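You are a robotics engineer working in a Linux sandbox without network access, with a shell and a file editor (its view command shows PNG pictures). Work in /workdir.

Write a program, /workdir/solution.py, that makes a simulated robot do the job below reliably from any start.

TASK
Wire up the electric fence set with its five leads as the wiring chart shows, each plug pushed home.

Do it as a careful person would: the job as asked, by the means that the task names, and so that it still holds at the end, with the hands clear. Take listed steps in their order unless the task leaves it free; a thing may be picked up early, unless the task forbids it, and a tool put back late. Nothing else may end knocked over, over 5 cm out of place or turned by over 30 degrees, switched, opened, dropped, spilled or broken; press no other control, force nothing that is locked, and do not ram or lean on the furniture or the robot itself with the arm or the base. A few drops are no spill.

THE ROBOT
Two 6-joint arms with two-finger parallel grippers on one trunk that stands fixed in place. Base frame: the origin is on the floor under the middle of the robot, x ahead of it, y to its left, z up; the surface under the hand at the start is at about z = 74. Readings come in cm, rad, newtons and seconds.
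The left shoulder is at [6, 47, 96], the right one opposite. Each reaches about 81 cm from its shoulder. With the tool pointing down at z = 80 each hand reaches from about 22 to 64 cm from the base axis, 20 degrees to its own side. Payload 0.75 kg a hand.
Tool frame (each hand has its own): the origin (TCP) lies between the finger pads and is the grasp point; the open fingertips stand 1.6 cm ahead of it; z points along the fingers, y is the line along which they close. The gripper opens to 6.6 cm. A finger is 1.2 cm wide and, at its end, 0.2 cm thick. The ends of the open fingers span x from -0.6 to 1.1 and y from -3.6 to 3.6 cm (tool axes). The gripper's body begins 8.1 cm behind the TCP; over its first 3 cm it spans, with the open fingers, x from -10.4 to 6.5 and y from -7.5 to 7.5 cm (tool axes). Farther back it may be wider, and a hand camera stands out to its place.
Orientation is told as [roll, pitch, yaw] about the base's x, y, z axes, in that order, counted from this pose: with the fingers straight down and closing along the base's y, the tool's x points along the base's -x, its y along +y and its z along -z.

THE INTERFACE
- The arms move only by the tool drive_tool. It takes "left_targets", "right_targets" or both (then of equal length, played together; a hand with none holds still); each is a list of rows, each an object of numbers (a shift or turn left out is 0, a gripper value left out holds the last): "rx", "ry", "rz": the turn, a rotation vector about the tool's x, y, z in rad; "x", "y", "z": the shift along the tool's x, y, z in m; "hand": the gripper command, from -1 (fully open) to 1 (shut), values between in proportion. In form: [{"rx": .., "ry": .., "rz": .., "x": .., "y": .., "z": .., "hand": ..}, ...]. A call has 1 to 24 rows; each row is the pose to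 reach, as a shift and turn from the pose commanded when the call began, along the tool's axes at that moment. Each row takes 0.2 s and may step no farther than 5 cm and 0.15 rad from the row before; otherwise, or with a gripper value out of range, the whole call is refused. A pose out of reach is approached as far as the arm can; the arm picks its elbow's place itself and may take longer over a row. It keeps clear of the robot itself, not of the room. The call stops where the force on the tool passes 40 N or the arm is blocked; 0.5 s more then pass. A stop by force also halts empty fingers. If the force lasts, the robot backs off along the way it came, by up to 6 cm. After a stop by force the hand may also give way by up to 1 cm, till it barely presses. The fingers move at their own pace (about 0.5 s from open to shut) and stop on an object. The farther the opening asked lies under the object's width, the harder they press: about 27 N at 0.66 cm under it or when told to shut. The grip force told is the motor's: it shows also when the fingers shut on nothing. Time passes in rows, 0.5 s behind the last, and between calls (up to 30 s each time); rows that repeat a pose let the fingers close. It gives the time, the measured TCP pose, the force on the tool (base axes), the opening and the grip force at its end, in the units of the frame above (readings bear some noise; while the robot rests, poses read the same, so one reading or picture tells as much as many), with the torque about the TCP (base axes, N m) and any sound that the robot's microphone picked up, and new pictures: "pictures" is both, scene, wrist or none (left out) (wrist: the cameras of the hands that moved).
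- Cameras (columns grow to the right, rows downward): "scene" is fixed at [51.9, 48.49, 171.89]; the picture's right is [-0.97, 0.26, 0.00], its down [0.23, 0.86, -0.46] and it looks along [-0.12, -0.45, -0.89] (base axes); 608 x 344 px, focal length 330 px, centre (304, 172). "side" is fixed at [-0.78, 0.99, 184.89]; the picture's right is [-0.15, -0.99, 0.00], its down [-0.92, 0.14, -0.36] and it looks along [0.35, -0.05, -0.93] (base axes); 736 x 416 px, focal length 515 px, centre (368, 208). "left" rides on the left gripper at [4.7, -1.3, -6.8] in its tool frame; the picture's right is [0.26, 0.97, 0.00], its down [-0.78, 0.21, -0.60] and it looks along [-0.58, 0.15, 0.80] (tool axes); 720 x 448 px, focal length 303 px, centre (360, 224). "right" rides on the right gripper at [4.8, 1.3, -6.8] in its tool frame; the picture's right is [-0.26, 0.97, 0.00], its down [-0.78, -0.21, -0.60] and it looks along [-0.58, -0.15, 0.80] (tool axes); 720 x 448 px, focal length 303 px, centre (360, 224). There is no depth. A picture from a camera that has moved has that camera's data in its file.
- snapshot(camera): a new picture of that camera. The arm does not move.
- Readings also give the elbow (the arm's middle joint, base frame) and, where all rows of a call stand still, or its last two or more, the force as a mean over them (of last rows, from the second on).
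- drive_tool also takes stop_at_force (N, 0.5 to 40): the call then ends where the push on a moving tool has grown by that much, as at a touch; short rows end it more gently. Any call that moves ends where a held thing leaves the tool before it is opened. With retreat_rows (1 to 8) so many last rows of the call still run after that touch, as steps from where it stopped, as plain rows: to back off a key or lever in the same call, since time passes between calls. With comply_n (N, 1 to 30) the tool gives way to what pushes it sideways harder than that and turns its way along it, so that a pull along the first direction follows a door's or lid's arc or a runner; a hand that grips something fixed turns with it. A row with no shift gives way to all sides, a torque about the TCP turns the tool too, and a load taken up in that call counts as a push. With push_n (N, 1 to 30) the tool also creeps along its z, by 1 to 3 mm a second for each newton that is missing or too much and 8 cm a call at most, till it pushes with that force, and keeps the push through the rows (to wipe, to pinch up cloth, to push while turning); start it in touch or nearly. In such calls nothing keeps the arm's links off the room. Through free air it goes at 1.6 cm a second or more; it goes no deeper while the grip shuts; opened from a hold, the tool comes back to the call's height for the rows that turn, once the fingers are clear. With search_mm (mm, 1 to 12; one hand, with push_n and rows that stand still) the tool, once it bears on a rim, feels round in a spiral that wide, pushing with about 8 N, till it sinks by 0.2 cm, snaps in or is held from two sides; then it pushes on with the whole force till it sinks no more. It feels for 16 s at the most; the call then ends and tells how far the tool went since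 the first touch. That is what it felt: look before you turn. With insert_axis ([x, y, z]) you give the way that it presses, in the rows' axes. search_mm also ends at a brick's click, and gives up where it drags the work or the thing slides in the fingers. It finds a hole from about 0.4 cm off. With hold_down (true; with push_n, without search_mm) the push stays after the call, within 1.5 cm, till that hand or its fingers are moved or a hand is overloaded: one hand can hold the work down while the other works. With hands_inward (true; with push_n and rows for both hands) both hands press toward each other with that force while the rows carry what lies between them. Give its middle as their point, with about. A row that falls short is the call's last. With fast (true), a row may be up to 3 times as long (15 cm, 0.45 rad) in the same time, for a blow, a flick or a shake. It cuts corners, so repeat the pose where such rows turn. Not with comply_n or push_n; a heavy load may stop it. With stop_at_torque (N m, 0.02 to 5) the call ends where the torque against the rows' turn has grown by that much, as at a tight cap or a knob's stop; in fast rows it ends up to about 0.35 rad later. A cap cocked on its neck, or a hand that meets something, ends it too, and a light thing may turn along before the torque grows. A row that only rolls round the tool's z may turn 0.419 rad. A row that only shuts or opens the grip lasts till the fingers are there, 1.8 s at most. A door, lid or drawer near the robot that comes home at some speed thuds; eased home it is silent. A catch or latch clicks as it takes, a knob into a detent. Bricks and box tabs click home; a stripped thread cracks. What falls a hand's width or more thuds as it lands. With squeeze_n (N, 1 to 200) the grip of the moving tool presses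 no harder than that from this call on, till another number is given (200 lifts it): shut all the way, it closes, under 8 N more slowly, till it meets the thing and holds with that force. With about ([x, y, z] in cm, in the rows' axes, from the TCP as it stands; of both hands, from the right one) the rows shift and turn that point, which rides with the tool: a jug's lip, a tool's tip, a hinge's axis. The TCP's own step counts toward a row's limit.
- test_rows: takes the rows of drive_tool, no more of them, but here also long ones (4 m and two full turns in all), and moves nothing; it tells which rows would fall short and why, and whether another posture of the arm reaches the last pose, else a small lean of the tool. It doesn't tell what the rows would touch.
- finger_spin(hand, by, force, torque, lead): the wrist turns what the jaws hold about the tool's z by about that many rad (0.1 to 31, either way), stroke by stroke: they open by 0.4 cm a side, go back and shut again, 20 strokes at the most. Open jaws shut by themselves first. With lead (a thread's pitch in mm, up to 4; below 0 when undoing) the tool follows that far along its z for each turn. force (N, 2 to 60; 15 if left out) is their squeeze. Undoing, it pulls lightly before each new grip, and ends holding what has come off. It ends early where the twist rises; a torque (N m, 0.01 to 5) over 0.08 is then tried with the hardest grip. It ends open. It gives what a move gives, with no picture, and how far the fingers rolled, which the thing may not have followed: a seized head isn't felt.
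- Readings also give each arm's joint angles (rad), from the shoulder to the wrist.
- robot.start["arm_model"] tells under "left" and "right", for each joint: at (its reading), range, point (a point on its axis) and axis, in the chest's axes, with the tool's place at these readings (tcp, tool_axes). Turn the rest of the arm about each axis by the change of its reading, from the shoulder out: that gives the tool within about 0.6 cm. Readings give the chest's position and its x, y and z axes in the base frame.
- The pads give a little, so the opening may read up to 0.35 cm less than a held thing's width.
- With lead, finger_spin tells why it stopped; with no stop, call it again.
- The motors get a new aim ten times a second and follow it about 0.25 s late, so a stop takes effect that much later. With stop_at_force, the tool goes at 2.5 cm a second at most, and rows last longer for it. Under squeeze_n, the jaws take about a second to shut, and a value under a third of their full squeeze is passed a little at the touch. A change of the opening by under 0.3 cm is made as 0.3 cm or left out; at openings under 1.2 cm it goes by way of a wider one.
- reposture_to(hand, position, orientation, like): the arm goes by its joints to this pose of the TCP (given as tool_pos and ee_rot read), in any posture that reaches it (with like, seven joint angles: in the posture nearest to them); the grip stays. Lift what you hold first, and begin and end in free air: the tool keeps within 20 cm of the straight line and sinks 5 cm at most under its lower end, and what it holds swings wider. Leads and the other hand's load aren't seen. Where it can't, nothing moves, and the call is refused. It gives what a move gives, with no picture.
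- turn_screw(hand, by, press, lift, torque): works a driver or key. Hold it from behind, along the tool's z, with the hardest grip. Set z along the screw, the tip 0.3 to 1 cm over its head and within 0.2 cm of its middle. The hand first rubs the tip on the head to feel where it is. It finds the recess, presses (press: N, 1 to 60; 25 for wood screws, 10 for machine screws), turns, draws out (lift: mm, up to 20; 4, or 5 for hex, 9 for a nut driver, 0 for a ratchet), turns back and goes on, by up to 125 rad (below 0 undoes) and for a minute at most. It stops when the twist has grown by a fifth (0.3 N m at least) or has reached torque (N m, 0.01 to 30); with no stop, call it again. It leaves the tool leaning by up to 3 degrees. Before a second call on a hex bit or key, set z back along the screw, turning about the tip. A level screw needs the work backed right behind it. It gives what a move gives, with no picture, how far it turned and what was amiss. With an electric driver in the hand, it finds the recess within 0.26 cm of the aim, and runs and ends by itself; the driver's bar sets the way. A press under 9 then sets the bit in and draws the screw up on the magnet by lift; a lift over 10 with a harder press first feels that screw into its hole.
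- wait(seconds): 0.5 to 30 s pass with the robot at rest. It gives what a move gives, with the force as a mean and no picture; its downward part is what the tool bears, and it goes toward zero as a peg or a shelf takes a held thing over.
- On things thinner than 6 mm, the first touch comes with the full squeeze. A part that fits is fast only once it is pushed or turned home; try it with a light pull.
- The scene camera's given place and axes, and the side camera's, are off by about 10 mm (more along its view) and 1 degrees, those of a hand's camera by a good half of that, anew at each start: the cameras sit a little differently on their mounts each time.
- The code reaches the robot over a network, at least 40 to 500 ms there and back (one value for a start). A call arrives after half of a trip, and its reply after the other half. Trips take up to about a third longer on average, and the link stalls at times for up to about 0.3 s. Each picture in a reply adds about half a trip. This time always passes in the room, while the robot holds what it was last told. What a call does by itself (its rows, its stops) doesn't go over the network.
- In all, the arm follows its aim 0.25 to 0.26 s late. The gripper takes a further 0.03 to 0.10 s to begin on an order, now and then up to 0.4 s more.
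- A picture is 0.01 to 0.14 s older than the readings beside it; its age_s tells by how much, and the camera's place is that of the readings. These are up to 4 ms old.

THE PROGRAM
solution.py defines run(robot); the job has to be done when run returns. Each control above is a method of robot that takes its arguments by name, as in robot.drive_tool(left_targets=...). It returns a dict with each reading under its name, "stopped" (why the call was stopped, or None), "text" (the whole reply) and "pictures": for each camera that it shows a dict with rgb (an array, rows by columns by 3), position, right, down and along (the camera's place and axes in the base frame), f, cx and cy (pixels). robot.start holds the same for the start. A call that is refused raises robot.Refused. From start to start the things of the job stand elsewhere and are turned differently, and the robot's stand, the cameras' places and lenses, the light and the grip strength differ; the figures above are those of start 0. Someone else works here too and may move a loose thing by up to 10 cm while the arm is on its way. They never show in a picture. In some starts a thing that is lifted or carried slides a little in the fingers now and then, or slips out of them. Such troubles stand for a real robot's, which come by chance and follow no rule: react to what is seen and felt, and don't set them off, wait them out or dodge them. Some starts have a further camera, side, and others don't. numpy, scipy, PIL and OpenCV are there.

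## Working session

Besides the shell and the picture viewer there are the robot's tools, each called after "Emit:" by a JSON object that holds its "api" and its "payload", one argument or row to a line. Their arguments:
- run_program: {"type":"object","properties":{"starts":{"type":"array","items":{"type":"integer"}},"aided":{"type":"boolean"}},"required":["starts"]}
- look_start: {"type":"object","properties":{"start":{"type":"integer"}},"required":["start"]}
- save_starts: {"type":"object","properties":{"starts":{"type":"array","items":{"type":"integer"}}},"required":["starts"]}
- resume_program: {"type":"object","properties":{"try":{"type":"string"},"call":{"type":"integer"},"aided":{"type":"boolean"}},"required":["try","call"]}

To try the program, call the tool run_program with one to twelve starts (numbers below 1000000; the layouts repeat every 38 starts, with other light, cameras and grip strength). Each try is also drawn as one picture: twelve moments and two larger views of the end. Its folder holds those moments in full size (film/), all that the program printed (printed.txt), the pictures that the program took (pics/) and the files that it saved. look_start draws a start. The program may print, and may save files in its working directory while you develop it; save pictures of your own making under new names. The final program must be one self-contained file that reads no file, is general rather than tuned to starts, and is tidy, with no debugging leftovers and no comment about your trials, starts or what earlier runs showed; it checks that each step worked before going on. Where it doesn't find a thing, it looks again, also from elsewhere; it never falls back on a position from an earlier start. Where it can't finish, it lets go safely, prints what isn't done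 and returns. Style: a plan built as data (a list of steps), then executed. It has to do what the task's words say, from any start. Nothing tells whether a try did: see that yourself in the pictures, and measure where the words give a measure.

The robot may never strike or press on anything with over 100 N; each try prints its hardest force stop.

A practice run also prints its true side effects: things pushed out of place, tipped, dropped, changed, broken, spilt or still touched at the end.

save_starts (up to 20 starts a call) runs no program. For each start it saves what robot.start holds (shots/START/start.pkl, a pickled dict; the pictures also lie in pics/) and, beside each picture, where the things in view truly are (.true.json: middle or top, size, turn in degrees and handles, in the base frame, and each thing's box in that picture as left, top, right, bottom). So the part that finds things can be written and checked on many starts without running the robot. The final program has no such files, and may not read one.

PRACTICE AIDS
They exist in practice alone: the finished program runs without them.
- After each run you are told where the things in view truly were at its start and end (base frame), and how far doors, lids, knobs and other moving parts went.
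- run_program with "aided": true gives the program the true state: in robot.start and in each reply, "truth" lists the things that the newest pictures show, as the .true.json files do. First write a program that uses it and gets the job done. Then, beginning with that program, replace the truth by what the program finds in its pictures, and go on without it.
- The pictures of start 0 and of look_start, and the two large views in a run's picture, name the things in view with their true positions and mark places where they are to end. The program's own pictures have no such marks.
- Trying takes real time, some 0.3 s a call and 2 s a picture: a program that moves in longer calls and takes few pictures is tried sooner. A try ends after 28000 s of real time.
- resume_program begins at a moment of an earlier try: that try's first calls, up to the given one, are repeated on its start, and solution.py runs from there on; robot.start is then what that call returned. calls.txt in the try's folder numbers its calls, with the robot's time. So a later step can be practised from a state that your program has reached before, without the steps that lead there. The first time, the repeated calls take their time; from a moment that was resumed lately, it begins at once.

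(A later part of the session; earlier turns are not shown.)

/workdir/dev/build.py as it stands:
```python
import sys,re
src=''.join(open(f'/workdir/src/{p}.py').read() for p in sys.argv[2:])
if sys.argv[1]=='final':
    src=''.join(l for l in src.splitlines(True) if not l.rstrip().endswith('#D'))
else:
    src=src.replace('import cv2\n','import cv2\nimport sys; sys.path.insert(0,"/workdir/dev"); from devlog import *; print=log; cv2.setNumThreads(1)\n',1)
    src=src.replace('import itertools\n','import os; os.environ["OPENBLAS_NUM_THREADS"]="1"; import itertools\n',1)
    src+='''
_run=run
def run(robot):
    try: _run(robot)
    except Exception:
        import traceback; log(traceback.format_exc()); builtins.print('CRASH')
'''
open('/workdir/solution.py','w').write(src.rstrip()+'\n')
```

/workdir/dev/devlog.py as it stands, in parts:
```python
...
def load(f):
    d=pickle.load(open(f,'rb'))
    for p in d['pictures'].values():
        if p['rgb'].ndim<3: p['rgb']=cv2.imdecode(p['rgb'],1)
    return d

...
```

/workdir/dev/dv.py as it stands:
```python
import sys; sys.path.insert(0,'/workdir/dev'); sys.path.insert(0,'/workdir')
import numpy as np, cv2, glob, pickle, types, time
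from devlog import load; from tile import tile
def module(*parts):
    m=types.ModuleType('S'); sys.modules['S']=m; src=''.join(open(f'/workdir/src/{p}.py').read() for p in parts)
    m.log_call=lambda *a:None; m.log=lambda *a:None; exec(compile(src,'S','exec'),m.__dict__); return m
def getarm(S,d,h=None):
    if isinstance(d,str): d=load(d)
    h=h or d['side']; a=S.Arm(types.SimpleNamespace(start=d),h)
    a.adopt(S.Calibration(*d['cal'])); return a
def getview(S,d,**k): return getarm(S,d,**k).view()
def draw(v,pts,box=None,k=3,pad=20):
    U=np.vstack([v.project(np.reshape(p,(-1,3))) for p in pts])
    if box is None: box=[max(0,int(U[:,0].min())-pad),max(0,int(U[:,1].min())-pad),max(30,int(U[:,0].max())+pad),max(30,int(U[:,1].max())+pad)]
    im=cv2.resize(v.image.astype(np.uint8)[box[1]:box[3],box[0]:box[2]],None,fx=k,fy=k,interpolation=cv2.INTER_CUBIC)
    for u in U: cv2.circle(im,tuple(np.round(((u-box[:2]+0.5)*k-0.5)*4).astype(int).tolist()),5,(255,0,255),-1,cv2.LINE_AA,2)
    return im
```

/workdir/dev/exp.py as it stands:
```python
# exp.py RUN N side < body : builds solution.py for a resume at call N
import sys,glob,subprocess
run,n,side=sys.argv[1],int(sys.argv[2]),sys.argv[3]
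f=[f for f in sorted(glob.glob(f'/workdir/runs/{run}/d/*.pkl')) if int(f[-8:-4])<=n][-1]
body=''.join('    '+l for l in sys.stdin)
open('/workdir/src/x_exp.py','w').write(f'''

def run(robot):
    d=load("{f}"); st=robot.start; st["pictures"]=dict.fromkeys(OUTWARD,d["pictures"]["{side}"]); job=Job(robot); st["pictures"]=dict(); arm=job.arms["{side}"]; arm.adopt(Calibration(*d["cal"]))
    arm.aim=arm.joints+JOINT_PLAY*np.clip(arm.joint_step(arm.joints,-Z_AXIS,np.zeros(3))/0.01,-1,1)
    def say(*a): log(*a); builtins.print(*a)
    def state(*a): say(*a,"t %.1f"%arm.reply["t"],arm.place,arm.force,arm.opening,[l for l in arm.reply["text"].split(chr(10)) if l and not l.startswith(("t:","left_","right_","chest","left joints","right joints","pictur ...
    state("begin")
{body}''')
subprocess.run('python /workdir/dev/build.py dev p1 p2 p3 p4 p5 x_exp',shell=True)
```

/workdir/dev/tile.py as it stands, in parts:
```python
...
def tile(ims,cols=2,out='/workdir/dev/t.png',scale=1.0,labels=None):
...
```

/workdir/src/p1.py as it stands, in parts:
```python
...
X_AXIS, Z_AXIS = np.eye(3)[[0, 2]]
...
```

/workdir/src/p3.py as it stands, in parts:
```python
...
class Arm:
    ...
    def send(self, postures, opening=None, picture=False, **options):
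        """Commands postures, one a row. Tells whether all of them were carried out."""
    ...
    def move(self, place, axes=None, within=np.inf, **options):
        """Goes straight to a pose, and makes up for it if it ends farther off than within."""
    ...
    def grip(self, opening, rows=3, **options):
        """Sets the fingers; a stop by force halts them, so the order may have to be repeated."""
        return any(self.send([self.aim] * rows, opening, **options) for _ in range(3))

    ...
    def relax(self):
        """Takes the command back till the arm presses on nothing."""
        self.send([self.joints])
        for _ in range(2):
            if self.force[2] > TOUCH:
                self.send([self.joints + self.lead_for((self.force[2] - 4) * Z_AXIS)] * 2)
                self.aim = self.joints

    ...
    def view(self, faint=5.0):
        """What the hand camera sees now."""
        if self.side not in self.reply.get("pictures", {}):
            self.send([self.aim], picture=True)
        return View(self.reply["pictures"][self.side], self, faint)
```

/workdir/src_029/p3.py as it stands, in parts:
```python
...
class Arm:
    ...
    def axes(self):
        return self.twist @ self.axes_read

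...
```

```bash
cd /workdir; cat $(ls -d runs/* | tail -1)/printed.txt | cut -c1-200
```

```text
begin t 975.7 [ 49.21 -47.    82.32] [-5.8 -4.4 27.7] 1.25 ['heard: snap']
pushing [ 49.21 -47.    82.32] [-5.8 -5.  28.2] 1.25 [([50.0, -46.5, 80.5], 1)]
relaxed [ 49.27 -47.    82.53] [-5.6 -0.9  3.7] 1.25 [([50.0, -46.5, 80.8], 0)]
open [ 49.28 -47.    82.54] [0.1 1.9 0.1] 2.55 [([50.0, -46.5, 80.8], 1)]
back [ 48.12 -47.36  84.12] [ 3.6 -0.4 -4. ] 2.55 [([50.0, -46.5, 80.8], 1)]
away [ 44.26 -48.77  87.14] [ 3.5 -1.  -3.3] 2.55 [([50.0, -46.5, 80.8], 1)]
```

```bash
cd /workdir && python dev/exp.py 037_start6 535 right <<'EOF'
T=np.loadtxt('/workdir/runs/037_start6/tab.txt'); arm.aim=T[T[:,0]==535][0][9:15]
def tell(*a):
    arm.view(); say(*a,arm.place,arm.force,arm.opening,[(t['centre'],t['tilt']) for t in arm.reply.get('truth',[]) if t['name']=='red jack plug' and t['centre'][2]>78],arm.reply['text'].partition('heard')[2][:20])
a0=arm.aim
for s in (0.8,0.6,0.4,0.3,0.2):
    arm.send(np.linspace(arm.aim,arm.joints+s*(a0-arm.joints),4)[1:],picture=True); tell("share",s)
arm.grip(2.6,picture=True); tell("open")
arm.relax(); tell("relaxed")
arm.move(arm.place - 1.5 * arm.axes[:, 2] + 0.6 * Z_AXIS, within=0.7, pace=0.7); tell("back")
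EOF
```

```text
(no output)
```

Emit:
{"api": "resume_program", "payload": {
  "try": "037_start6",
  "call": 535,
  "aided": true
}}

```text
start 6: the program ran to its end; ended at 993 s after 10 calls; force stops 0; side effects: none; picture: runs/045_start6/film.png
truly, at the start (base frame, cm): yellow lead middle [41.4, 7.6, 74.3]; yellow jack plug middle [42.8, 25.2, 74.7], turned 175.0 degrees; yellow jack plug middle [40.1, -10.1, 74.7], turned 175.0 degrees; blue lead middle [35.2, 8.4, 74.3]; blue jack plug middle [34.8, 26.1, 74.7], turned -179.0 degrees; blue jack plug middle [35.7, -9.3, 74.7], turned -179.0 degrees; black lead middle [28.9, -26.8, 74.3]; black jack plug middle [30.5, -12.7, 74.7], turned 174.0 degrees; black jack plug middle [27.4, -40.9, 74.7], turned 174.0 degrees; red lead middle [34.7, -45.7, 74.4]; red jack plug middle [34.8, -27.9, 74.7], turned 178.0 degrees; red jack plug middle [34.9, -63.4, 74.7], turned -180.0 degrees; green lead middle [36.1, -42.2, 74.3]; green jack plug middle [41.0, -25.6, 74.7], turned 172.0 degrees; green jack plug middle [29.4, -58.4, 74.7], turned 161.0 degrees
truly, at the end (base frame, cm): yellow lead middle [50.1, 7.3, 88.3]; yellow jack plug middle [50.0, 17.5, 80.5], turned -23.0 degrees; yellow jack plug middle [50.0, -3.8, 80.5], turned 93.0 degrees; blue lead middle [50.3, -2.3, 89.6]; blue jack plug middle [50.0, 7.0, 80.5], turned -97.0 degrees; blue jack plug middle [50.0, -9.0, 80.5], turned 6.0 degrees; black lead middle [28.9, -26.8, 74.3]; black jack plug middle [30.5, -12.7, 74.7], turned 174.0 degrees; black jack plug middle [27.1, -40.9, 74.7], turned 172.0 degrees; red lead middle [43.5, -42.6, 82.2]; red jack plug middle [31.2, -40.6, 74.7], turned -99.0 degrees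; red jack plug middle [50.0, -46.5, 80.9], turned -74.0 degrees; green lead middle [45.9, -45.1, 79.8]; green jack plug middle [32.7, -42.8, 74.7], turned -97.0 degrees; green jack plug middle [50.0, -52.5, 80.5], turned 109.0 degrees; fence insulator middle [79.0, -70.0, 76.0], turned -90.0 degrees
begin t 975.7 [ 49.21 -47.    82.32] [-5.8 -4.4 27.7] 1.25 ['heard: snap']
share 0.8 [ 49.23 -46.98  82.31] [-7.3 -4.  21.7] 1.25 [([50.0, -46.5, 80.5], 1)] 
share 0.6 [ 49.24 -46.98  82.31] [-6.2 -4.1 18.7] 1.25 [([50.0, -46.5, 80.5], 1)] 
share 0.4 [ 49.24 -46.98  82.31] [-5.5 -2.6 12.5] 1.25 [([50.0, -46.5, 80.5], 1)] 
share 0.3 [ 49.24 -46.98  82.32] [-3.1 -2.9 10.3] 1.25 [([50.0, -46.5, 80.5], 1)] 
share 0.2 [ 49.23 -46.98  82.33] [-0.4 -2.   6. ] 1.25 [([50.0, -46.5, 80.5], 1)] 
open [ 49.25 -46.99  82.35] [-0.1  1.  -0.7] 2.55 [([50.0, -46.5, 80.9], 1)] 
relaxed [ 49.24 -46.97  82.35] [ 0.7 -0.4 -2.1] 2.55 [([50.0, -46.5, 80.9], 1)] 
back [ 47.96 -47.38  83.86] [ 3.  -1.3 -4.9] 2.55 [([50.0, -46.5, 80.9], 1)]
```

```bash
cd /workdir; cat $(ls -d runs/* | tail -1)/printed.txt | cut -c1-200
```

```text
begin t 975.7 [ 49.21 -47.    82.32] [-5.8 -4.4 27.7] 1.25 ['heard: snap']
share 0.8 [ 49.23 -46.98  82.31] [-7.3 -4.  21.7] 1.25 [([50.0, -46.5, 80.5], 1)] 
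share 0.6 [ 49.24 -46.98  82.31] [-6.2 -4.1 18.7] 1.25 [([50.0, -46.5, 80.5], 1)] 
share 0.4 [ 49.24 -46.98  82.31] [-5.5 -2.6 12.5] 1.25 [([50.0, -46.5, 80.5], 1)] 
share 0.3 [ 49.24 -46.98  82.32] [-3.1 -2.9 10.3] 1.25 [([50.0, -46.5, 80.5], 1)] 
share 0.2 [ 49.23 -46.98  82.33] [-0.4 -2.   6. ] 1.25 [([50.0, -46.5, 80.5], 1)] 
open [ 49.25 -46.99  82.35] [-0.1  1.  -0.7] 2.55 [([50.0, -46.5, 80.9], 1)] 
relaxed [ 49.24 -46.97  82.35] [ 0.7 -0.4 -2.1] 2.55 [([50.0, -46.5, 80.9], 1)] 
back [ 47.96 -47.38  83.86] [ 3.  -1.3 -4.9] 2.55 [([50.0, -46.5, 80.9], 1)] 
```

```bash
cd /workdir/dev && ls ../runs/045_start6/d ../runs/045_start6/film; python - <<'EOF'
from dv import *
ims=[]
fs=sorted(glob.glob('../runs/045_start6/d/*.pkl'))
for f in ['../runs/037_start6/d/0503.pkl',fs[4],fs[5],fs[-1]]:
    d=load(f); im=d['pictures'][d['side']]['rgb'][::-1,::-1]; ims.append(np.ascontiguousarray(im))
tile(ims,2,scale=1)
EOF
```

```text
../runs/045_start6/d:
0001.pkl
0002.pkl
0003.pkl
0004.pkl
0005.pkl
0006.pkl
0008.pkl
0010.pkl

../runs/045_start6/film:
00_974s.png
01_974s.png
02_974s.png
03_974s.png
04_974s.png
05_974s.png
06_993s.png
07_993s.png
08_993s.png
09_993s.png
10_993s.png
11_993s.png
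```

View /workdir/dev/t.png

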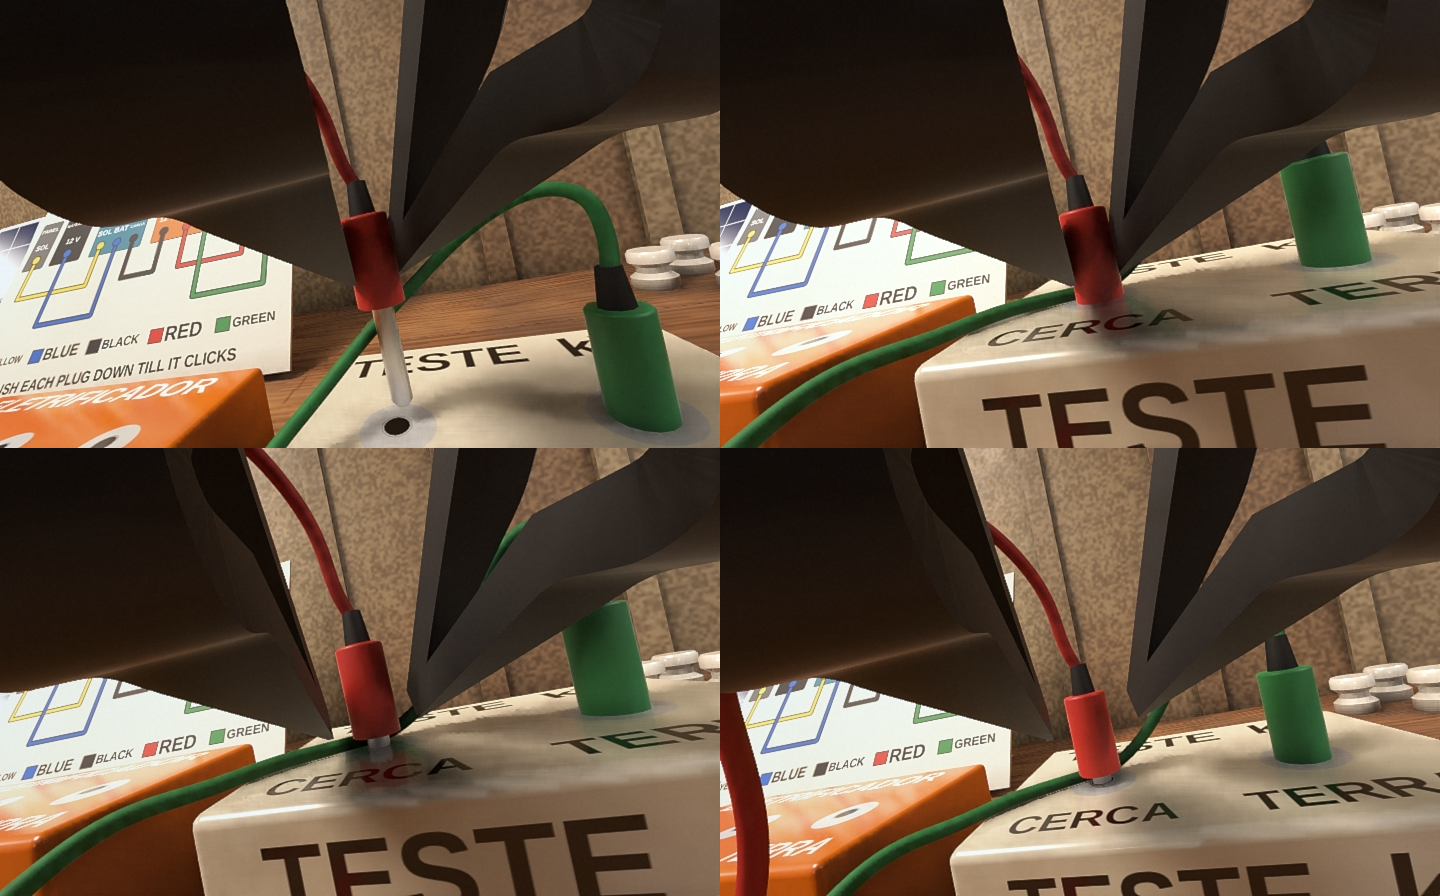

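```bash
cd /workdir; ls; wc -l src/*.py; cat src/p1.py src/p2.py
```

```text
dev
pics
runs
shots
solution.py
src
src_024
src_029
src_036
src_v1
start0
  143 src/p1.py
  493 src/p2.py
  187 src/p3.py
  199 src/p4.py
  539 src/p5.py
   24 src/x_cal.py
   17 src/x_exp.py
   13 src/x_k.py
   15 src/x_push.py
   27 src/x_sing.py
    9 src/x_survey.py
    6 src/x_two.py
 1672 total
"""Wire up the electric fence set: five leads, ten plugs, each pushed home.

Lengths are in cm and angles in rad unless a name says otherwise. Everything is found with the
hand cameras. A plug is picked with the gripper leaning back over its cord, stood upright, lined
up with the socket in the picture, lowered into the hole and pushed until it snaps.
"""
import collections
import itertools
from dataclasses import dataclass, replace

import cv2
import numpy as np
from scipy.optimize import least_squares
from scipy.spatial.transform import Rotation

# ------------------------------------------------------------------------------------- geometry

X_AXIS, Z_AXIS = np.eye(3)[[0, 2]]
FINGERS_DOWN = np.diag([-1.0, 1.0, -1.0])


def norm(v):
    return np.linalg.norm(v, axis=-1)


def unit(v):
    return v / norm(v)[..., None]


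def dot(a, b):
    return (a * b).sum(-1, keepdims=True)


def rotation(vector):
    return Rotation.from_rotvec(vector).as_matrix()


def rotation_vector(matrix):
    return Rotation.from_matrix(matrix).as_rotvec()


def grid(*spans):
    """All combinations of the given values, one a row."""
    return np.array(list(itertools.product(*spans)), float)


def about(axis, angle):
    """Rotation matrices about the coordinate axis 0, 1 or 2, for any array of angles."""
    i, j = (axis + 1) % 3, (axis + 2) % 3
    matrix = np.zeros(np.shape(angle) + (3, 3))
    matrix[..., axis, axis] = 1
    matrix[..., i, i] = matrix[..., j, j] = np.cos(angle)
    matrix[..., j, i] = np.sin(angle)
    matrix[..., i, j] = -np.sin(angle)
    return matrix


def turn_onto(a, b):
    """The shortest rotation that takes the direction a to the direction b."""
    axis = np.cross(a, b)
    return rotation(axis / (norm(axis) + 1e-12) * np.arctan2(norm(axis), a @ b))


def heading(angle):
    return np.stack([np.cos(angle), np.sin(angle), np.zeros_like(angle)], -1)


def facing(yaw_degrees, pitch_degrees):
    return about(2, np.radians(yaw_degrees)) @ about(1, np.radians(pitch_degrees)) @ FINGERS_DOWN


# ----------------------------------------------------------------------------------- kinematics

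UPPER_ARM, ELBOW_BEND, FOREARM, HAND = np.hypot(30, 6), np.arctan2(6, 30), 30.0, 20.0
SHOULDER = {"left": np.array([6.0, 47, 96]), "right": np.array([6.0, -47, 96])}
JOINT_SIGN = {"left": np.array([-1, 1, 1, -1, 1, -1]), "right": np.ones(6)}
# The wrist is kept bent to one side, since the arm cannot be steered through a straight wrist.
JOINT_LOW = np.array([-3.054, -1.815, 0.035, -3.054, 0.14, -3.054])
JOINT_HIGH = np.array([3.054, 1.222, 3.107, 3.054, 2.199, 3.054])
JOINT_PLAY = np.array([3, 18.5, 8, 3, 4, 0.5]) * 1e-3  # how far friction holds a joint back
JOINT_STIFFNESS = np.array([146, 205, 300, 40, 85, 14])  # N m for each rad that it is held back


def forward(side, joints):
    """The tool's place and axes, and the elbow's place, for any array of postures."""
    q = np.moveaxis(joints * JOINT_SIGN[side], -1, 0)
    waist = about(2, q[0])
    elbow = SHOULDER[side] + UPPER_ARM * (waist @ about(1, q[1] + ELBOW_BEND))[..., 2]
    forearm = waist @ about(1, q[1] + q[2])
    axes = forearm @ about(2, q[3]) @ about(1, q[4]) @ about(2, q[5])
    return elbow + FOREARM * forearm[..., 2] + HAND * axes[..., 2], axes, elbow


def inverse(side, place, axes):
    """The postures for any array of tool poses; NaN where one is too far."""
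    wrist = place - HAND * axes[..., 2] - SHOULDER[side]
    span = norm(wrist)
    span = np.where((span > 12) & (span < UPPER_ARM + FOREARM - 0.05), span, np.nan)
    slope = np.arctan2(norm(wrist[..., :2]), wrist[..., 2])
    waist = np.arctan2(wrist[..., 1], wrist[..., 0])
    upper = slope - np.arccos((UPPER_ARM**2 + span**2 - FOREARM**2) / (2 * UPPER_ARM * span))
    lower = slope + np.arccos((FOREARM**2 + span**2 - UPPER_ARM**2) / (2 * FOREARM * span))
    rest = np.swapaxes(about(2, waist) @ about(1, lower), -1, -2) @ axes
    joints = [waist, upper - ELBOW_BEND, lower - upper + ELBOW_BEND,
              np.arctan2(rest[..., 1, 2], rest[..., 0, 2]),
              np.arccos(np.clip(rest[..., 2, 2], -1, 1)),
              np.arctan2(rest[..., 2, 1], -rest[..., 2, 0])]
    return np.stack(np.broadcast_arrays(*joints), -1) * JOINT_SIGN[side]


def strides(side, postures):
    """How far the tool shifts and turns from each posture to the next."""
    places, axes, _ = forward(side, np.array(postures))
    turns = rotation_vector(axes[1:] @ np.swapaxes(axes[:-1], 1, 2))
    return norm(np.diff(places, axis=0)), norm(turns)


def wrist_turn(one, other):
    """How far the wrist's joints turn between postures; very far for an impossible one."""
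    return np.nan_to_num(abs(one - other)[..., 3:].sum(-1), nan=1e4)


def jacobian(side, joints, point=np.zeros(3)):
    """How a point of the tool shifts, and how the tool turns, with each joint."""
    place, axes, _ = forward(side, joints + 1e-5 * np.eye(7, 6))
    spot = place + axes @ point
    return np.hstack([spot[:6] - spot[6], rotation_vector(axes[:6] @ axes[6].T)]).T / 1e-5


def swing(side, start, end, count=24):
    """Postures from start to end: the tool point goes straight, the wrist joints turn evenly."""
    share = np.linspace(0, 1, count + 1)[:, None]
    first, last = forward(side, np.array([start, end]))[0]
    wanted, joints = first + share * (last - first), start + share * (end - start)
    for _ in range(8):
        place = forward(side, joints[:, None] + 1e-4 * np.eye(4, 6) * [[1], [1], [1], [0]])[0]
        slope = (place[:, :3] - place[:, 3:]) / 1e-4
        normal = slope @ np.swapaxes(slope, 1, 2) + 4 * np.eye(3)
        step = np.linalg.solve(normal, slope @ (wanted - place[:, 3])[..., None])[..., 0]
        joints[:, :3] += np.clip(step, -0.25, 0.25)
    return joints


# ------------------------------------------------------------------- pictures and outline fitting


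@dataclass
class Calibration:
    """The joints' true angles less their readings, and the camera's pose in the tool's frame."""
    offsets: np.ndarray
    camera: np.ndarray
    camera_axes: np.ndarray

    def corrected(self, by):
        """With six more offsets, and the camera turned round the fingertips by three angles."""
        turn, tips = rotation(by[6:]), np.array([FINGER_MIDDLE, 0, FINGER_END])
        return Calibration(self.offsets + by[:6], tips + turn @ (self.camera - tips),
                           turn @ self.camera_axes)


class View:
    """One picture of a hand camera. faint is the gradient at which an edge counts half."""

    def __init__(self, picture, arm, faint):
        self.arm, self.readings, self.opening = arm, arm.readings, arm.opening
        self.focal = picture["f"]
        self.centre = np.array([picture["cx"], picture["cy"]]) - 0.5
        self.image = cv2.GaussianBlur(picture["rgb"].astype(np.float32), (0, 0), 0.7)
        self.size = np.array(self.image.shape[1::-1])
        self.faint, self.edge_maps = faint, {}
        self.locate(arm.calibration)

    def locate(self, calibration):
        """Places the picture in the base frame."""
        joints = self.readings + calibration.offsets
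        self.tool_place, self.tool_axes, _ = forward(self.arm.side, joints)
        self.place = self.tool_place + self.tool_axes @ calibration.camera
        self.axes = self.tool_axes @ calibration.camera_axes
        return self

    def project(self, points):
        local = (points - self.place) @ self.axes
        return local[..., :2] / np.maximum(local[..., 2:], 0.5) * self.focal + self.centre

    def inside(self, pixels):
        return ((pixels >= 1) & (pixels <= self.size - 2)).all(-1)

    @staticmethod
    def sample(image, pixels):
        flat = pixels.reshape(-1, pixels.shape[-2], 2).astype(np.float32)
        values = cv2.remap(image, flat[..., 0], flat[..., 1], cv2.INTER_LINEAR,
                           borderMode=cv2.BORDER_REPLICATE)
        return values.reshape(pixels.shape[:-1] + image.shape[2:])

    def plan_view(self, height, low, high, step):
        """The picture as a map of a level plane: colours, their places, and which are in view."""
        x, y = np.meshgrid(np.arange(low[0], high[0], step), np.arange(low[1], high[1], step),
                           indexing="ij")
        places = np.dstack([x, y, np.full(x.shape, height)])
        pixels = self.project(places)
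        free = self.sample(self.past_fingers(), pixels) > 0
        return self.sample(self.image, pixels), places, self.inside(pixels) & free

    def past_fingers(self):
        """A mask of the pixels that the fingers leave free."""
        mask = np.ones(self.image.shape[:2], np.uint8)
        for side in (-1, 1):
            corners = finger_corners(self.opening, side, (0, 5.5))
            pixels = self.project(self.tool_place + corners @ self.tool_axes.T)
            cv2.fillConvexPoly(mask, cv2.convexHull(pixels.astype(np.int32)), 0)
        return cv2.erode(mask, np.ones((5, 5)))

    def outline(self, points, tangents):
        """Pixels and normals of outline points."""
        pixels = self.project(points)
        along = unit(self.project(points + 0.01 * tangents) - pixels + 1e-9)
        return pixels, np.stack([along[..., 1], -along[..., 0]], -1)

    def support(self, outline, blur=0.7):
        """For each outline point, how well an edge of its direction shows there (-1 to 1)."""
        if blur not in self.edge_maps:
            gx, gy = (cv2.Sobel(self.image, -1, *order) / 8 for order in ((1, 0), (0, 1)))
            xx, xy, yy = (gx * gx).sum(2), (gx * gy).sum(2), (gy * gy).sum(2)
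            doubled = np.dstack([xx - yy, 2 * xy]) / (xx + yy + self.faint**2)[..., None]
            self.edge_maps[blur] = cv2.GaussianBlur(doubled, (0, 0), blur)
        pixels, normals = self.outline(*outline)
        found, nx, ny = self.sample(self.edge_maps[blur], pixels), normals[..., 0], normals[..., 1]
        agreement = found[..., 0] * (nx * nx - ny * ny) + found[..., 1] * 2 * nx * ny
        return agreement * self.inside(pixels)

    def nearest_edges(self, pixels, normals, reach):
        """Offset and strength of the best edge across each outline point."""
        offsets = np.arange(-reach - 1, reach + 1.01, 0.25)
        profile = self.sample(self.image, pixels[:, None] + offsets[:, None] * normals[:, None])
        strength, offsets = norm(profile[:, 4:] - profile[:, :-4]), offsets[2:-2]
        middle = strength[:, 1:-1]
        peak = (middle >= strength[:, 2:]) & (middle > strength[:, :-2])
        merit = np.sqrt(middle) * peak * np.exp(-0.5 * (offsets[1:-1] / reach) ** 2)
        rows, best = np.arange(len(pixels)), np.clip(merit.argmax(1) + 1, 2, len(offsets) - 3)
        before, top, after = (strength[rows, best + k] for k in (-2, 0, 2))
        fine = np.clip(0.5 * (before - after) / np.minimum(before - 2 * top + after, -1e-3), -1, 1)
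        return offsets[best] + 0.5 * fine, top * (merit.max(1) > 0) * self.inside(pixels)


def search_outline(views, model, spread, count=500, seed=0):
    """Coarse search for the parameters at which model(parameters, view) lies on edges."""
    random, spread = np.random.default_rng(seed), np.array(spread)
    trials = random.normal(0, 1, (3 * count, len(spread))) * spread
    trials[0] = 0
    for blur in (3, 2, 2, 1.5, 1, 1, 0.7):
        merit = np.mean([view.support(model(trials, view), blur).mean(-1) for view in views], 0)
        merit -= 0.004 * ((trials / spread) ** 2).sum(1)
        best = trials[np.argsort(-merit)[:count // 20]]
        one, other = best[random.integers(len(best), size=(2, count))]
        trials = (best.repeat(20, 0) + 0.5 * (one - other) * random.random((count, 1))
                  + random.normal(0, 0.02, one.shape) * spread)
        trials[0] = best[0]
    return trials[0]


def fit_outline(views, model, start, spread, reaches=(4, 3, 2, 2, 1.5, 1.5)):
    """Robust fit of a model's outline to the edges near it. Gives parameters and their support."""
    values, prior = np.array(start, float), 1 / np.array(spread) ** 2
    for reach in reaches:
        offsets, strengths, slopes = [], [], []
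        for view in views:
            points, tangents = model(values + 1e-4 * np.eye(len(values) + 1, len(values)), view)
            pixels, normals = view.outline(points[-1], tangents[-1])
            offset, strength = view.nearest_edges(pixels, normals, reach)
            offsets.append(offset)
            strengths.append(strength / (1.25 * view.faint))
            slopes.append(((view.project(points[:-1]) - pixels) * normals).sum(-1).T / 1e-4)
        offset, strength, slope = map(np.concatenate, (offsets, strengths, slopes))
        step = np.zeros(len(values))
        for power in (1, 1, 2, 2, 2, 2):
            miss = (offset - slope @ step) / (reach / 4)
            weight = strength**2 / (strength**2 + 1) / (1 + miss**2) ** power / 0.4**2
            step = np.linalg.solve(slope.T @ (weight[:, None] * slope) + np.diag(prior),
                                   slope.T @ (weight * offset) - prior * values)
        values = values + step
    return values, np.mean([view.support(model(values[None], view)).mean() for view in views])


# ------------------------------------------------------------------------------ camera and fingers

FINGER_END, FINGER_MIDDLE, FINGER_HALF_WIDTH = 1.6, 0.25, 0.48  # tool z and x of a fingertip


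def finger_corners(opening, side, depths):
    """The corners of one finger's cross-sections at some depths behind its tip (tool axes)."""
    return np.array([[FINGER_MIDDLE + edge * (FINGER_HALF_WIDTH + 0.21 * depth),
                      side * (opening / 2 - 0.02 + (0.26 + 0.44 * depth if outer else 0.05 * depth)),
                      FINGER_END - depth] for depth in depths for outer in (0, 1) for edge in (1, -1)])


def finger_outline(shift, view):
    """The outline of both fingertips for a camera that sits off by shift (tool axes)."""
    camera = (view.place - view.tool_place) @ view.tool_axes
    edges = []
    for side in (-1, 1):
        corners = finger_corners(view.opening, side, (0, 3))
        inner_face_shows = side * camera[1] < 0 or view.opening > 5
        pairs = ((2, 6), (0, 1), (1, 5)) if inner_face_shows else ((2, 6),)
        edges += [(corners[i], corners[j] - corners[i]) for i, j in pairs]
    share = np.linspace(0.08, 0.92, 14)[:, None]
    points = np.vstack([start + share * run for start, run in edges])
    tangents = np.vstack([np.tile(run, (len(share), 1)) for _, run in edges]) @ view.tool_axes.T
    points = view.tool_place + (points - shift[:, None]) @ view.tool_axes.T
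    return points, np.broadcast_to(tangents, points.shape)


def find_camera_mount(views):
    """Where the camera truly sits, from the fingertips at several openings, and the support."""
< truncated lines 339-353 >
...DOR TERRA", 53.2, 0.7), ("TESTE CERCA", 64.0, 0.12), ("TESTE TERRA", 70.0, 0.12),
]
SOCKET_NAMES, ROW, BOX_WARMTH = (np.array(column) for column in zip(*SOCKETS))
NOMINAL_BOARD = np.array([55.0, 27, 0])  # only for keeping clear of it till it has been seen


def socket_row(board):
    """The sockets' places for a board at (x, y of the first socket, turn)."""
    return np.array([board[0], board[1], SOCKET_TOP]) + np.outer(ROW, heading(board[2] - np.pi / 2))


def find_dark_dots(view, height, low, high):
    """Places and merits of what looks like a socket's hole on a level plane, the best first."""
    colours, places, seen = view.plan_view(height, low, high, 0.1)
    grey = cv2.GaussianBlur((colours.min(2) + colours.mean(2)) / 2, (0, 0), 0.8)
    reach = norm(np.moveaxis(np.mgrid[-12:13, -12:13], 0, -1))
    ring = ((reach > 6.5) & (reach < 8.5)).astype(np.uint8)
    darkest, brightest = cv2.erode(grey, ring), cv2.dilate(grey, ring)
    merit = (darkest - grey - 0.5 * (brightest - darkest)) / (brightest + 30) * seen
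    peaks = np.argwhere((merit == cv2.dilate(merit, np.ones((15, 15)))) & (merit > 0.06))
    peaks = tuple(peaks[np.argsort(-merit[tuple(peaks.T)])[:16]].T)
    return places[peaks], merit[peaks]


def colour_around(view, centres, radius):
    """The median colour on a level circle round each centre."""
    circle = radius * heading(np.linspace(0, 2 * np.pi, 16, endpoint=False))
    return np.median(view.sample(view.image, view.project(centres[..., None, :] + circle)), -2)


def identify_sockets(view):
    """Which socket shows at which pixel, from the row's spacing and the boxes' colours."""
    spots, merit = find_dark_dots(view, SOCKET_TOP, (42, -62), (70, 45))
    if len(spots) < 4:
        return {}
    red, _, blue = colour_around(view, spots, 1.6).T
    off_colour = (red - blue) / (red + blue + 20) - BOX_WARMTH[:, None]
    vote = np.minimum(merit / 0.25, 1) * (0.2 + np.exp(-(off_colour / 0.3) ** 2))
    best, found = 3.5, {}
    for a, b in itertools.permutations(spots, 2):
        if a[1] - b[1] < 8 or abs(a[0] - b[0]) > 0.2 * (a[1] - b[1]):
            continue
        for i, j in itertools.combinations(range(len(ROW)), 2):
            stretch = np.log(norm(a - b) / (ROW[j] - ROW[i]))
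            if abs(stretch) > 0.2:
                continue
            miss = norm((a + np.outer((ROW - ROW[i]) / (ROW[j] - ROW[i]), b - a))[:, None] - spots)
            total = (np.exp(-0.5 * (miss / 0.6) ** 2) * vote).max(1).sum() - 20 * stretch**2
            if total > best:
                best = total
                found = {k: view.project(spots[row.argmin()])
                         for k, row in enumerate(miss) if row.min() < 1.1}
    return found


def fit_board(sightings):
    """The board's place and each arm's calibration, from views and the sockets seen in them."""
    arms = list(dict.fromkeys(view.arm for view, _ in sightings))
    spread = np.r_[50, 50, 0.02, np.radians([1, 0.6, 0.8, 2.5, 1.5, 2.5, 0.5, 0.5, 0.5] * len(arms))]

    def solution(values):
        return values[:3] + NOMINAL_BOARD, {arm: arm.calibration.corrected(by) for arm, by
                                            in zip(arms, values[3:].reshape(-1, 9))}

    def misses(values):
        board, calibrations = solution(values)
        row = socket_row(board)
        pixels = [view.locate(calibrations[view.arm]).project(row[list(seen)]) - list(seen.values())
                  for view, seen in sightings]
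        return np.r_[values / spread, np.concatenate(pixels).ravel() / 1.2]

    rough = least_squares(misses, np.zeros(len(spread))).x
    fit = least_squares(misses, rough, loss="soft_l1")
    log("   fit: median miss %.2f px, max %.1f" % (np.median(abs(fit.fun[len(spread):])) * 1.2, abs(fit.fun[len(spread):]).max() * 1.2), np.degrees(fit.x[3:]))  #D
    return solution(fit.x)


def ring_outline(centre):
    """The rim of a socket's ring and of its dark hole."""
    angles = np.r_[np.arange(48) / 48, np.arange(24) / 24] * 2 * np.pi
    radius, height = np.repeat([[RING_RADIUS, 0], [HOLE_RADIUS, 0.035]], [48, 24], 0).T[..., None]
    points = centre[..., None, :] + height * Z_AXIS + radius * heading(angles)
    return points, np.broadcast_to(heading(angles + np.pi / 2), points.shape)


def find_ring(view, centre, spread):
    """A socket's centre near the given one, and the merit of the find."""
    def model(shift, _):
        return ring_outline(centre + shift)

    def fitted(start):
        shift, support = fit_outline([view], model, start, spread)
        hole, ring = (colour_around(view, centre + shift, radius).mean() for radius in (0.15, 0.75))
        log("     ring candidate", centre + shift, "support %.2f dark %.2f" % (support, 1 - hole / (ring + 10)))  #D
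        return centre + shift, support * np.clip(2 - 2 * hole / (ring + 10), 0, 1)

    reach = 5 * np.array(spread[:2])
    dots, _ = find_dark_dots(view, centre[2], centre[:2] - reach - 1, centre[:2] + reach + 1)
    starts = [shift for shift in dots - centre if (abs(shift[:2]) < reach).all()][:2]
    starts.append(search_outline([view], model, spread))
    return max(map(fitted, starts), key=lambda result: result[1])


# ------------------------------------------------------------------------------------ the plugs

PIN_LENGTH, PIN_RADIUS, BODY_LENGTH, BODY_RADIUS, BOOT_LENGTH = 2.99, 0.309, 2.585, 0.685, 1.0
DIPS = (0, 0.45, 0.9)  # the slants at which a loose plug is looked for
# hue and its tolerance in degrees, and the least saturation
HUES = {"yellow": (56, 20, 0.22), "blue": (220, 22, 0.3), "red": (1, 14, 0.45), "green": (120, 45, 0.25)}


@dataclass
class Plug:
    """front is where the pin leaves the body; axis points to the pin's tip."""
    front: np.ndarray
    axis: np.ndarray
    merit: float = 0.0
    seen_from: np.ndarray = None

    def at(self, distance):
        return self.front + distance * self.axis

    @property
    def middle(self):
        return self.at(-BODY_LENGTH / 2)

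    @property
    def rear(self):
        return self.at(-BODY_LENGTH - BOOT_LENGTH)

    @property
    def tip(self):
        return self.at(PIN_LENGTH)

    @property
    def dip(self):
        return np.arcsin(-self.axis[2])

    @property
    def plane(self):
        """The normal of the plane through the axis and the camera that saw it."""
        return unit(np.cross(self.middle - self.seen_from, self.axis))

    @property
    def floor(self):
        """The height of its lowest point."""
        return min(self.middle[2] - BODY_RADIUS, self.at(PIN_LENGTH - PIN_RADIUS)[2] - PIN_RADIUS)

    def raised(self, by):
        """The same sighting, slid along the line of sight to another height."""
        sight = self.middle - self.seen_from
        return replace(self, front=self.front + sight * by / sight[2])

    def dipped(self, dip):
        """The same plug, turned about its middle to another slant."""
        axis = np.cos(dip) * unit(self.axis * [1, 1, 0]) - np.sin(dip) * Z_AXIS
        return replace(self, front=self.middle + axis * BODY_LENGTH / 2, axis=axis)

    def settled(self):
        """The same sighting, resting on the table if it seems to be near it or under it."""
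        return self.raised(TABLE - self.floor) if self.floor < TABLE + 0.4 else self


def plug_outline(front, axis, camera):
    """The outline of pin, body and boot as seen from camera, for any array of poses."""
    front, axis = front[..., None, :], axis[..., None, :]
    ahead = dot(camera - front, axis)
    toward = camera - front - ahead * axis
    distance, toward = norm(toward)[..., None], unit(toward)
    across = np.cross(axis, toward)
    boot = np.linspace(0.2, 0.85, 5)
    along = np.r_[np.linspace(0.15, PIN_LENGTH - 0.42, 16), np.linspace(-0.15, 0.15 - BODY_LENGTH, 16),
                  -BODY_LENGTH - boot * BOOT_LENGTH][:, None]
    radius = np.r_[[PIN_RADIUS] * 16, [BODY_RADIUS] * 16, 0.4 - 0.13 * boot][:, None]
    lean = np.minimum(radius / distance, 1)
    parts = [(front + along * axis + radius * (lean * toward + side * np.sqrt(1 - lean**2) * across),
              axis + 0 * along) for side in (-1, 1)]
    angles = np.linspace(-1, 1, 10)[:, None]
    for at, faces_camera in ((0, ahead > 0), (-BODY_LENGTH, ahead < -BODY_LENGTH)):
        rim = np.where(faces_camera, -toward, toward)
        parts.append((front + at * axis + BODY_RADIUS * (np.cos(angles) * rim + np.sin(angles) * across),
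                      np.cos(angles) * across - np.sin(angles) * rim))
    ball = front + (PIN_LENGTH - PIN_RADIUS) * axis
    onward = np.cross(across, unit(camera - ball))
    parts.append((ball + PIN_RADIUS * (np.cos(angles) * -onward + np.sin(angles) * across),
                  np.cos(angles) * across + np.sin(angles) * onward))
    return tuple(np.concatenate(part, -2) for part in zip(*parts))


def fit_plug(view, plug, across, spread, seeds=0, above=0.0):
    """A plug's pose near the given one, with its support as merit.

    spread: shift along the axis, across it (the given way) and the third way; tilt both ways.
    above: the height under which the plug is hidden.
    """
    shown = plug_outline(plug.front, plug.axis, view.place)[0][:, 2] > above
    third = unit(np.cross(plug.axis, across))
    frame = np.array([plug.axis, np.cross(third, plug.axis), third])

    def pose(values):
        return plug.front + values[..., :3] @ frame, unit(plug.axis + values[..., 3:] @ frame[1:])

    def model(values, _):
        return [part[..., shown, :] for part in plug_outline(*pose(values), view.place)]

    starts = [np.zeros(5)] + [search_outline([view], model, spread, seed=seed) for seed in range(seeds)]
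    values, support = max((fit_outline([view], model, start, spread) for start in starts),
                          key=lambda result: result[1])
    return Plug(*pose(values), support, view.place)


def likeness(colours, seen, colour):
    """How much each pixel looks like a plug's colour, like its grey pin and like its black boot."""
    hue, saturation, value = np.moveaxis(cv2.cvtColor(colours / 255, cv2.COLOR_RGB2HSV), -1, 0)
    wood = seen & (hue > 12) & (hue < 48) & (saturation > 0.15)
    tint, light = (np.median(part[wood]) if wood.any() else 0.5 for part in (saturation, value))
    grey = np.clip((0.8 - saturation / tint) / 0.25, 0, 1)
    black = grey * np.clip((0.7 - value / light) / 0.12, 0, 1)
    if colour == "black":
        return black, grey, black
    middle, tolerance, least = HUES[colour]
    off = abs((hue - middle + 180) % 360 - 180) / tolerance
    body = np.clip((1 - off) / 0.35, 0, 1) * np.clip((saturation - least) / 0.1 + 0.5, 0, 1)
    return body, grey, black


class ColourMap:
    """A picture as a map of where plugs of one colour may lie, at one height."""
    STEP = 0.125

    def __init__(self, view, colour, low, high, height):
        self.view, self.height = view, height
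        colours, self.places, seen = view.plan_view(height, low - 5, high + 5, self.STEP)
        body, self.grey, self.black = np.float32(likeness(colours, seen, colour)) * seen
        gaps = cv2.getStructuringElement(cv2.MORPH_ELLIPSE, (7, 7))
        self.body, self.seen = cv2.morphologyEx(body, cv2.MORPH_CLOSE, gaps), np.float32(seen)
        self.within = ((self.places[..., :2] >= low) & (self.places[..., :2] <= high)).all(-1)

    def blobs(self):
        """The middles of patches of the colour that are about as large as a plug's body."""
        near, far = (cv2.GaussianBlur(self.body, (0, 0), cm / self.STEP) for cm in (0.45, 1.2))
        blob = near - far
        peaks = (blob == cv2.dilate(blob, np.ones((17, 17)))) & (blob > 0.25) & self.within
        return self.places[peaks][np.argsort(-blob[peaks])[:6]]

    def merit(self, fronts, axes):
        """How well the colours suit plugs in these poses; 0 where they do not."""
        camera = self.view.place
        sides = unit(np.cross(fronts - camera, axes))

        def mean(image, alongs, acrosses=(0,)):
            along, across = grid(alongs, acrosses).T[..., None]
            rays = fronts[:, None] + along * axes[:, None] + across * sides[:, None] - camera
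            spots = camera + rays * (self.height - camera[2]) / np.minimum(rays[..., 2:], -0.1)
            return View.sample(image, (spots - self.places[0, 0])[..., 1::-1] / self.STEP).mean(1)

        length, pin = np.linspace(-2.4, -0.25, 6), np.linspace(0.9, 2.7, 6)
        body = mean(self.body, length, (-0.45, 0, 0.45)) - mean(self.body, length, (-1.2, 1.2))
        metal = mean(self.grey, pin, (-0.15, 0.15)) - mean(self.grey, pin, (-0.9, 0.9))
        cord = mean(self.body, pin) + mean(self.body, (3.6, 4.0))
        in_view = mean(self.seen, np.linspace(-3, 2, 6), (-0.7, 0.7)) > 0.7
        merit = body + 0.5 * metal - 0.25 * cord + 0.2 * mean(self.black, (-3.0, -3.3))
        return merit * (in_view & (body > 0.45) & (metal - 0.4 * cord > 0.1))


def find_plugs(view, colour, low, high, floor=TABLE, dips=DIPS):
    """The plugs of a colour within a rectangle, the most certain first.

    A plug lies level on the floor, or its cord holds it up at a slant with the pin on the floor.
    """
    colours = ColourMap(view, colour, low, high, floor + BODY_RADIUS)
    turn, slide, sway = grid(np.radians(range(0, 360, 6)), np.linspace(-0.9, 0.9, 7),
                             (-0.15, 0, 0.15)).T[..., None]

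    def readings(blob, dip):
        ray = blob - view.place
        axes = np.cos(dip) * heading(turn[:, 0]) - np.sin(dip) * Z_AXIS
        sides = unit(np.cross(ray, axes))
        middle = blob + ray / ray[2] * max(0, 4 * np.sin(dip) - 0.4)
        fronts = middle + (slide + BODY_LENGTH / 2) * axes + sway * sides
        merits = colours.merit(fronts, axes)
        reversed_ones = np.cos(turn[:, 0] - turn[merits.argmax()]) < 0
        for k in {merits.argmax(), (merits * reversed_ones).argmax()}:
            if merits[k] > 0.75 * merits.max():
                spread = (0.4, 0.3, 0.3 + 1.2 * dip, 0.12, 0.06 + 0.25 * dip)
                plug = fit_plug(view, Plug(fronts[k], axes[k]), sides[k], spread, 1)
                merit = colours.merit(plug.front[None], plug.axis[None])[0]
                log("     candidate", colour, plug.middle, plug.axis, "dip %.2f colour %.2f support %.2f" % (dip, merit, plug.merit))  #D
                if plug.merit > 0.27 and merit > 0 and abs(plug.dip - dip) < 0.4:
                    yield replace(plug, merit=plug.merit * merit * (1 - 0.2 * dip))

    plugs = []
    for blob in colours.blobs():
        plugs += by_merit(plug for dip in dips for plug in readings(blob, dip))[:1]
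    return distinct(plugs)


def by_merit(plugs):
    return sorted(plugs, key=lambda plug: -plug.merit)


def distinct(plugs):
    """The most certain of each group of sightings of one plug."""
    kept = []
    for plug in by_merit(plugs):
        if all(norm((plug.middle - other.middle)[:2]) > 4 for other in kept):
            kept.append(plug)
    return kept
```

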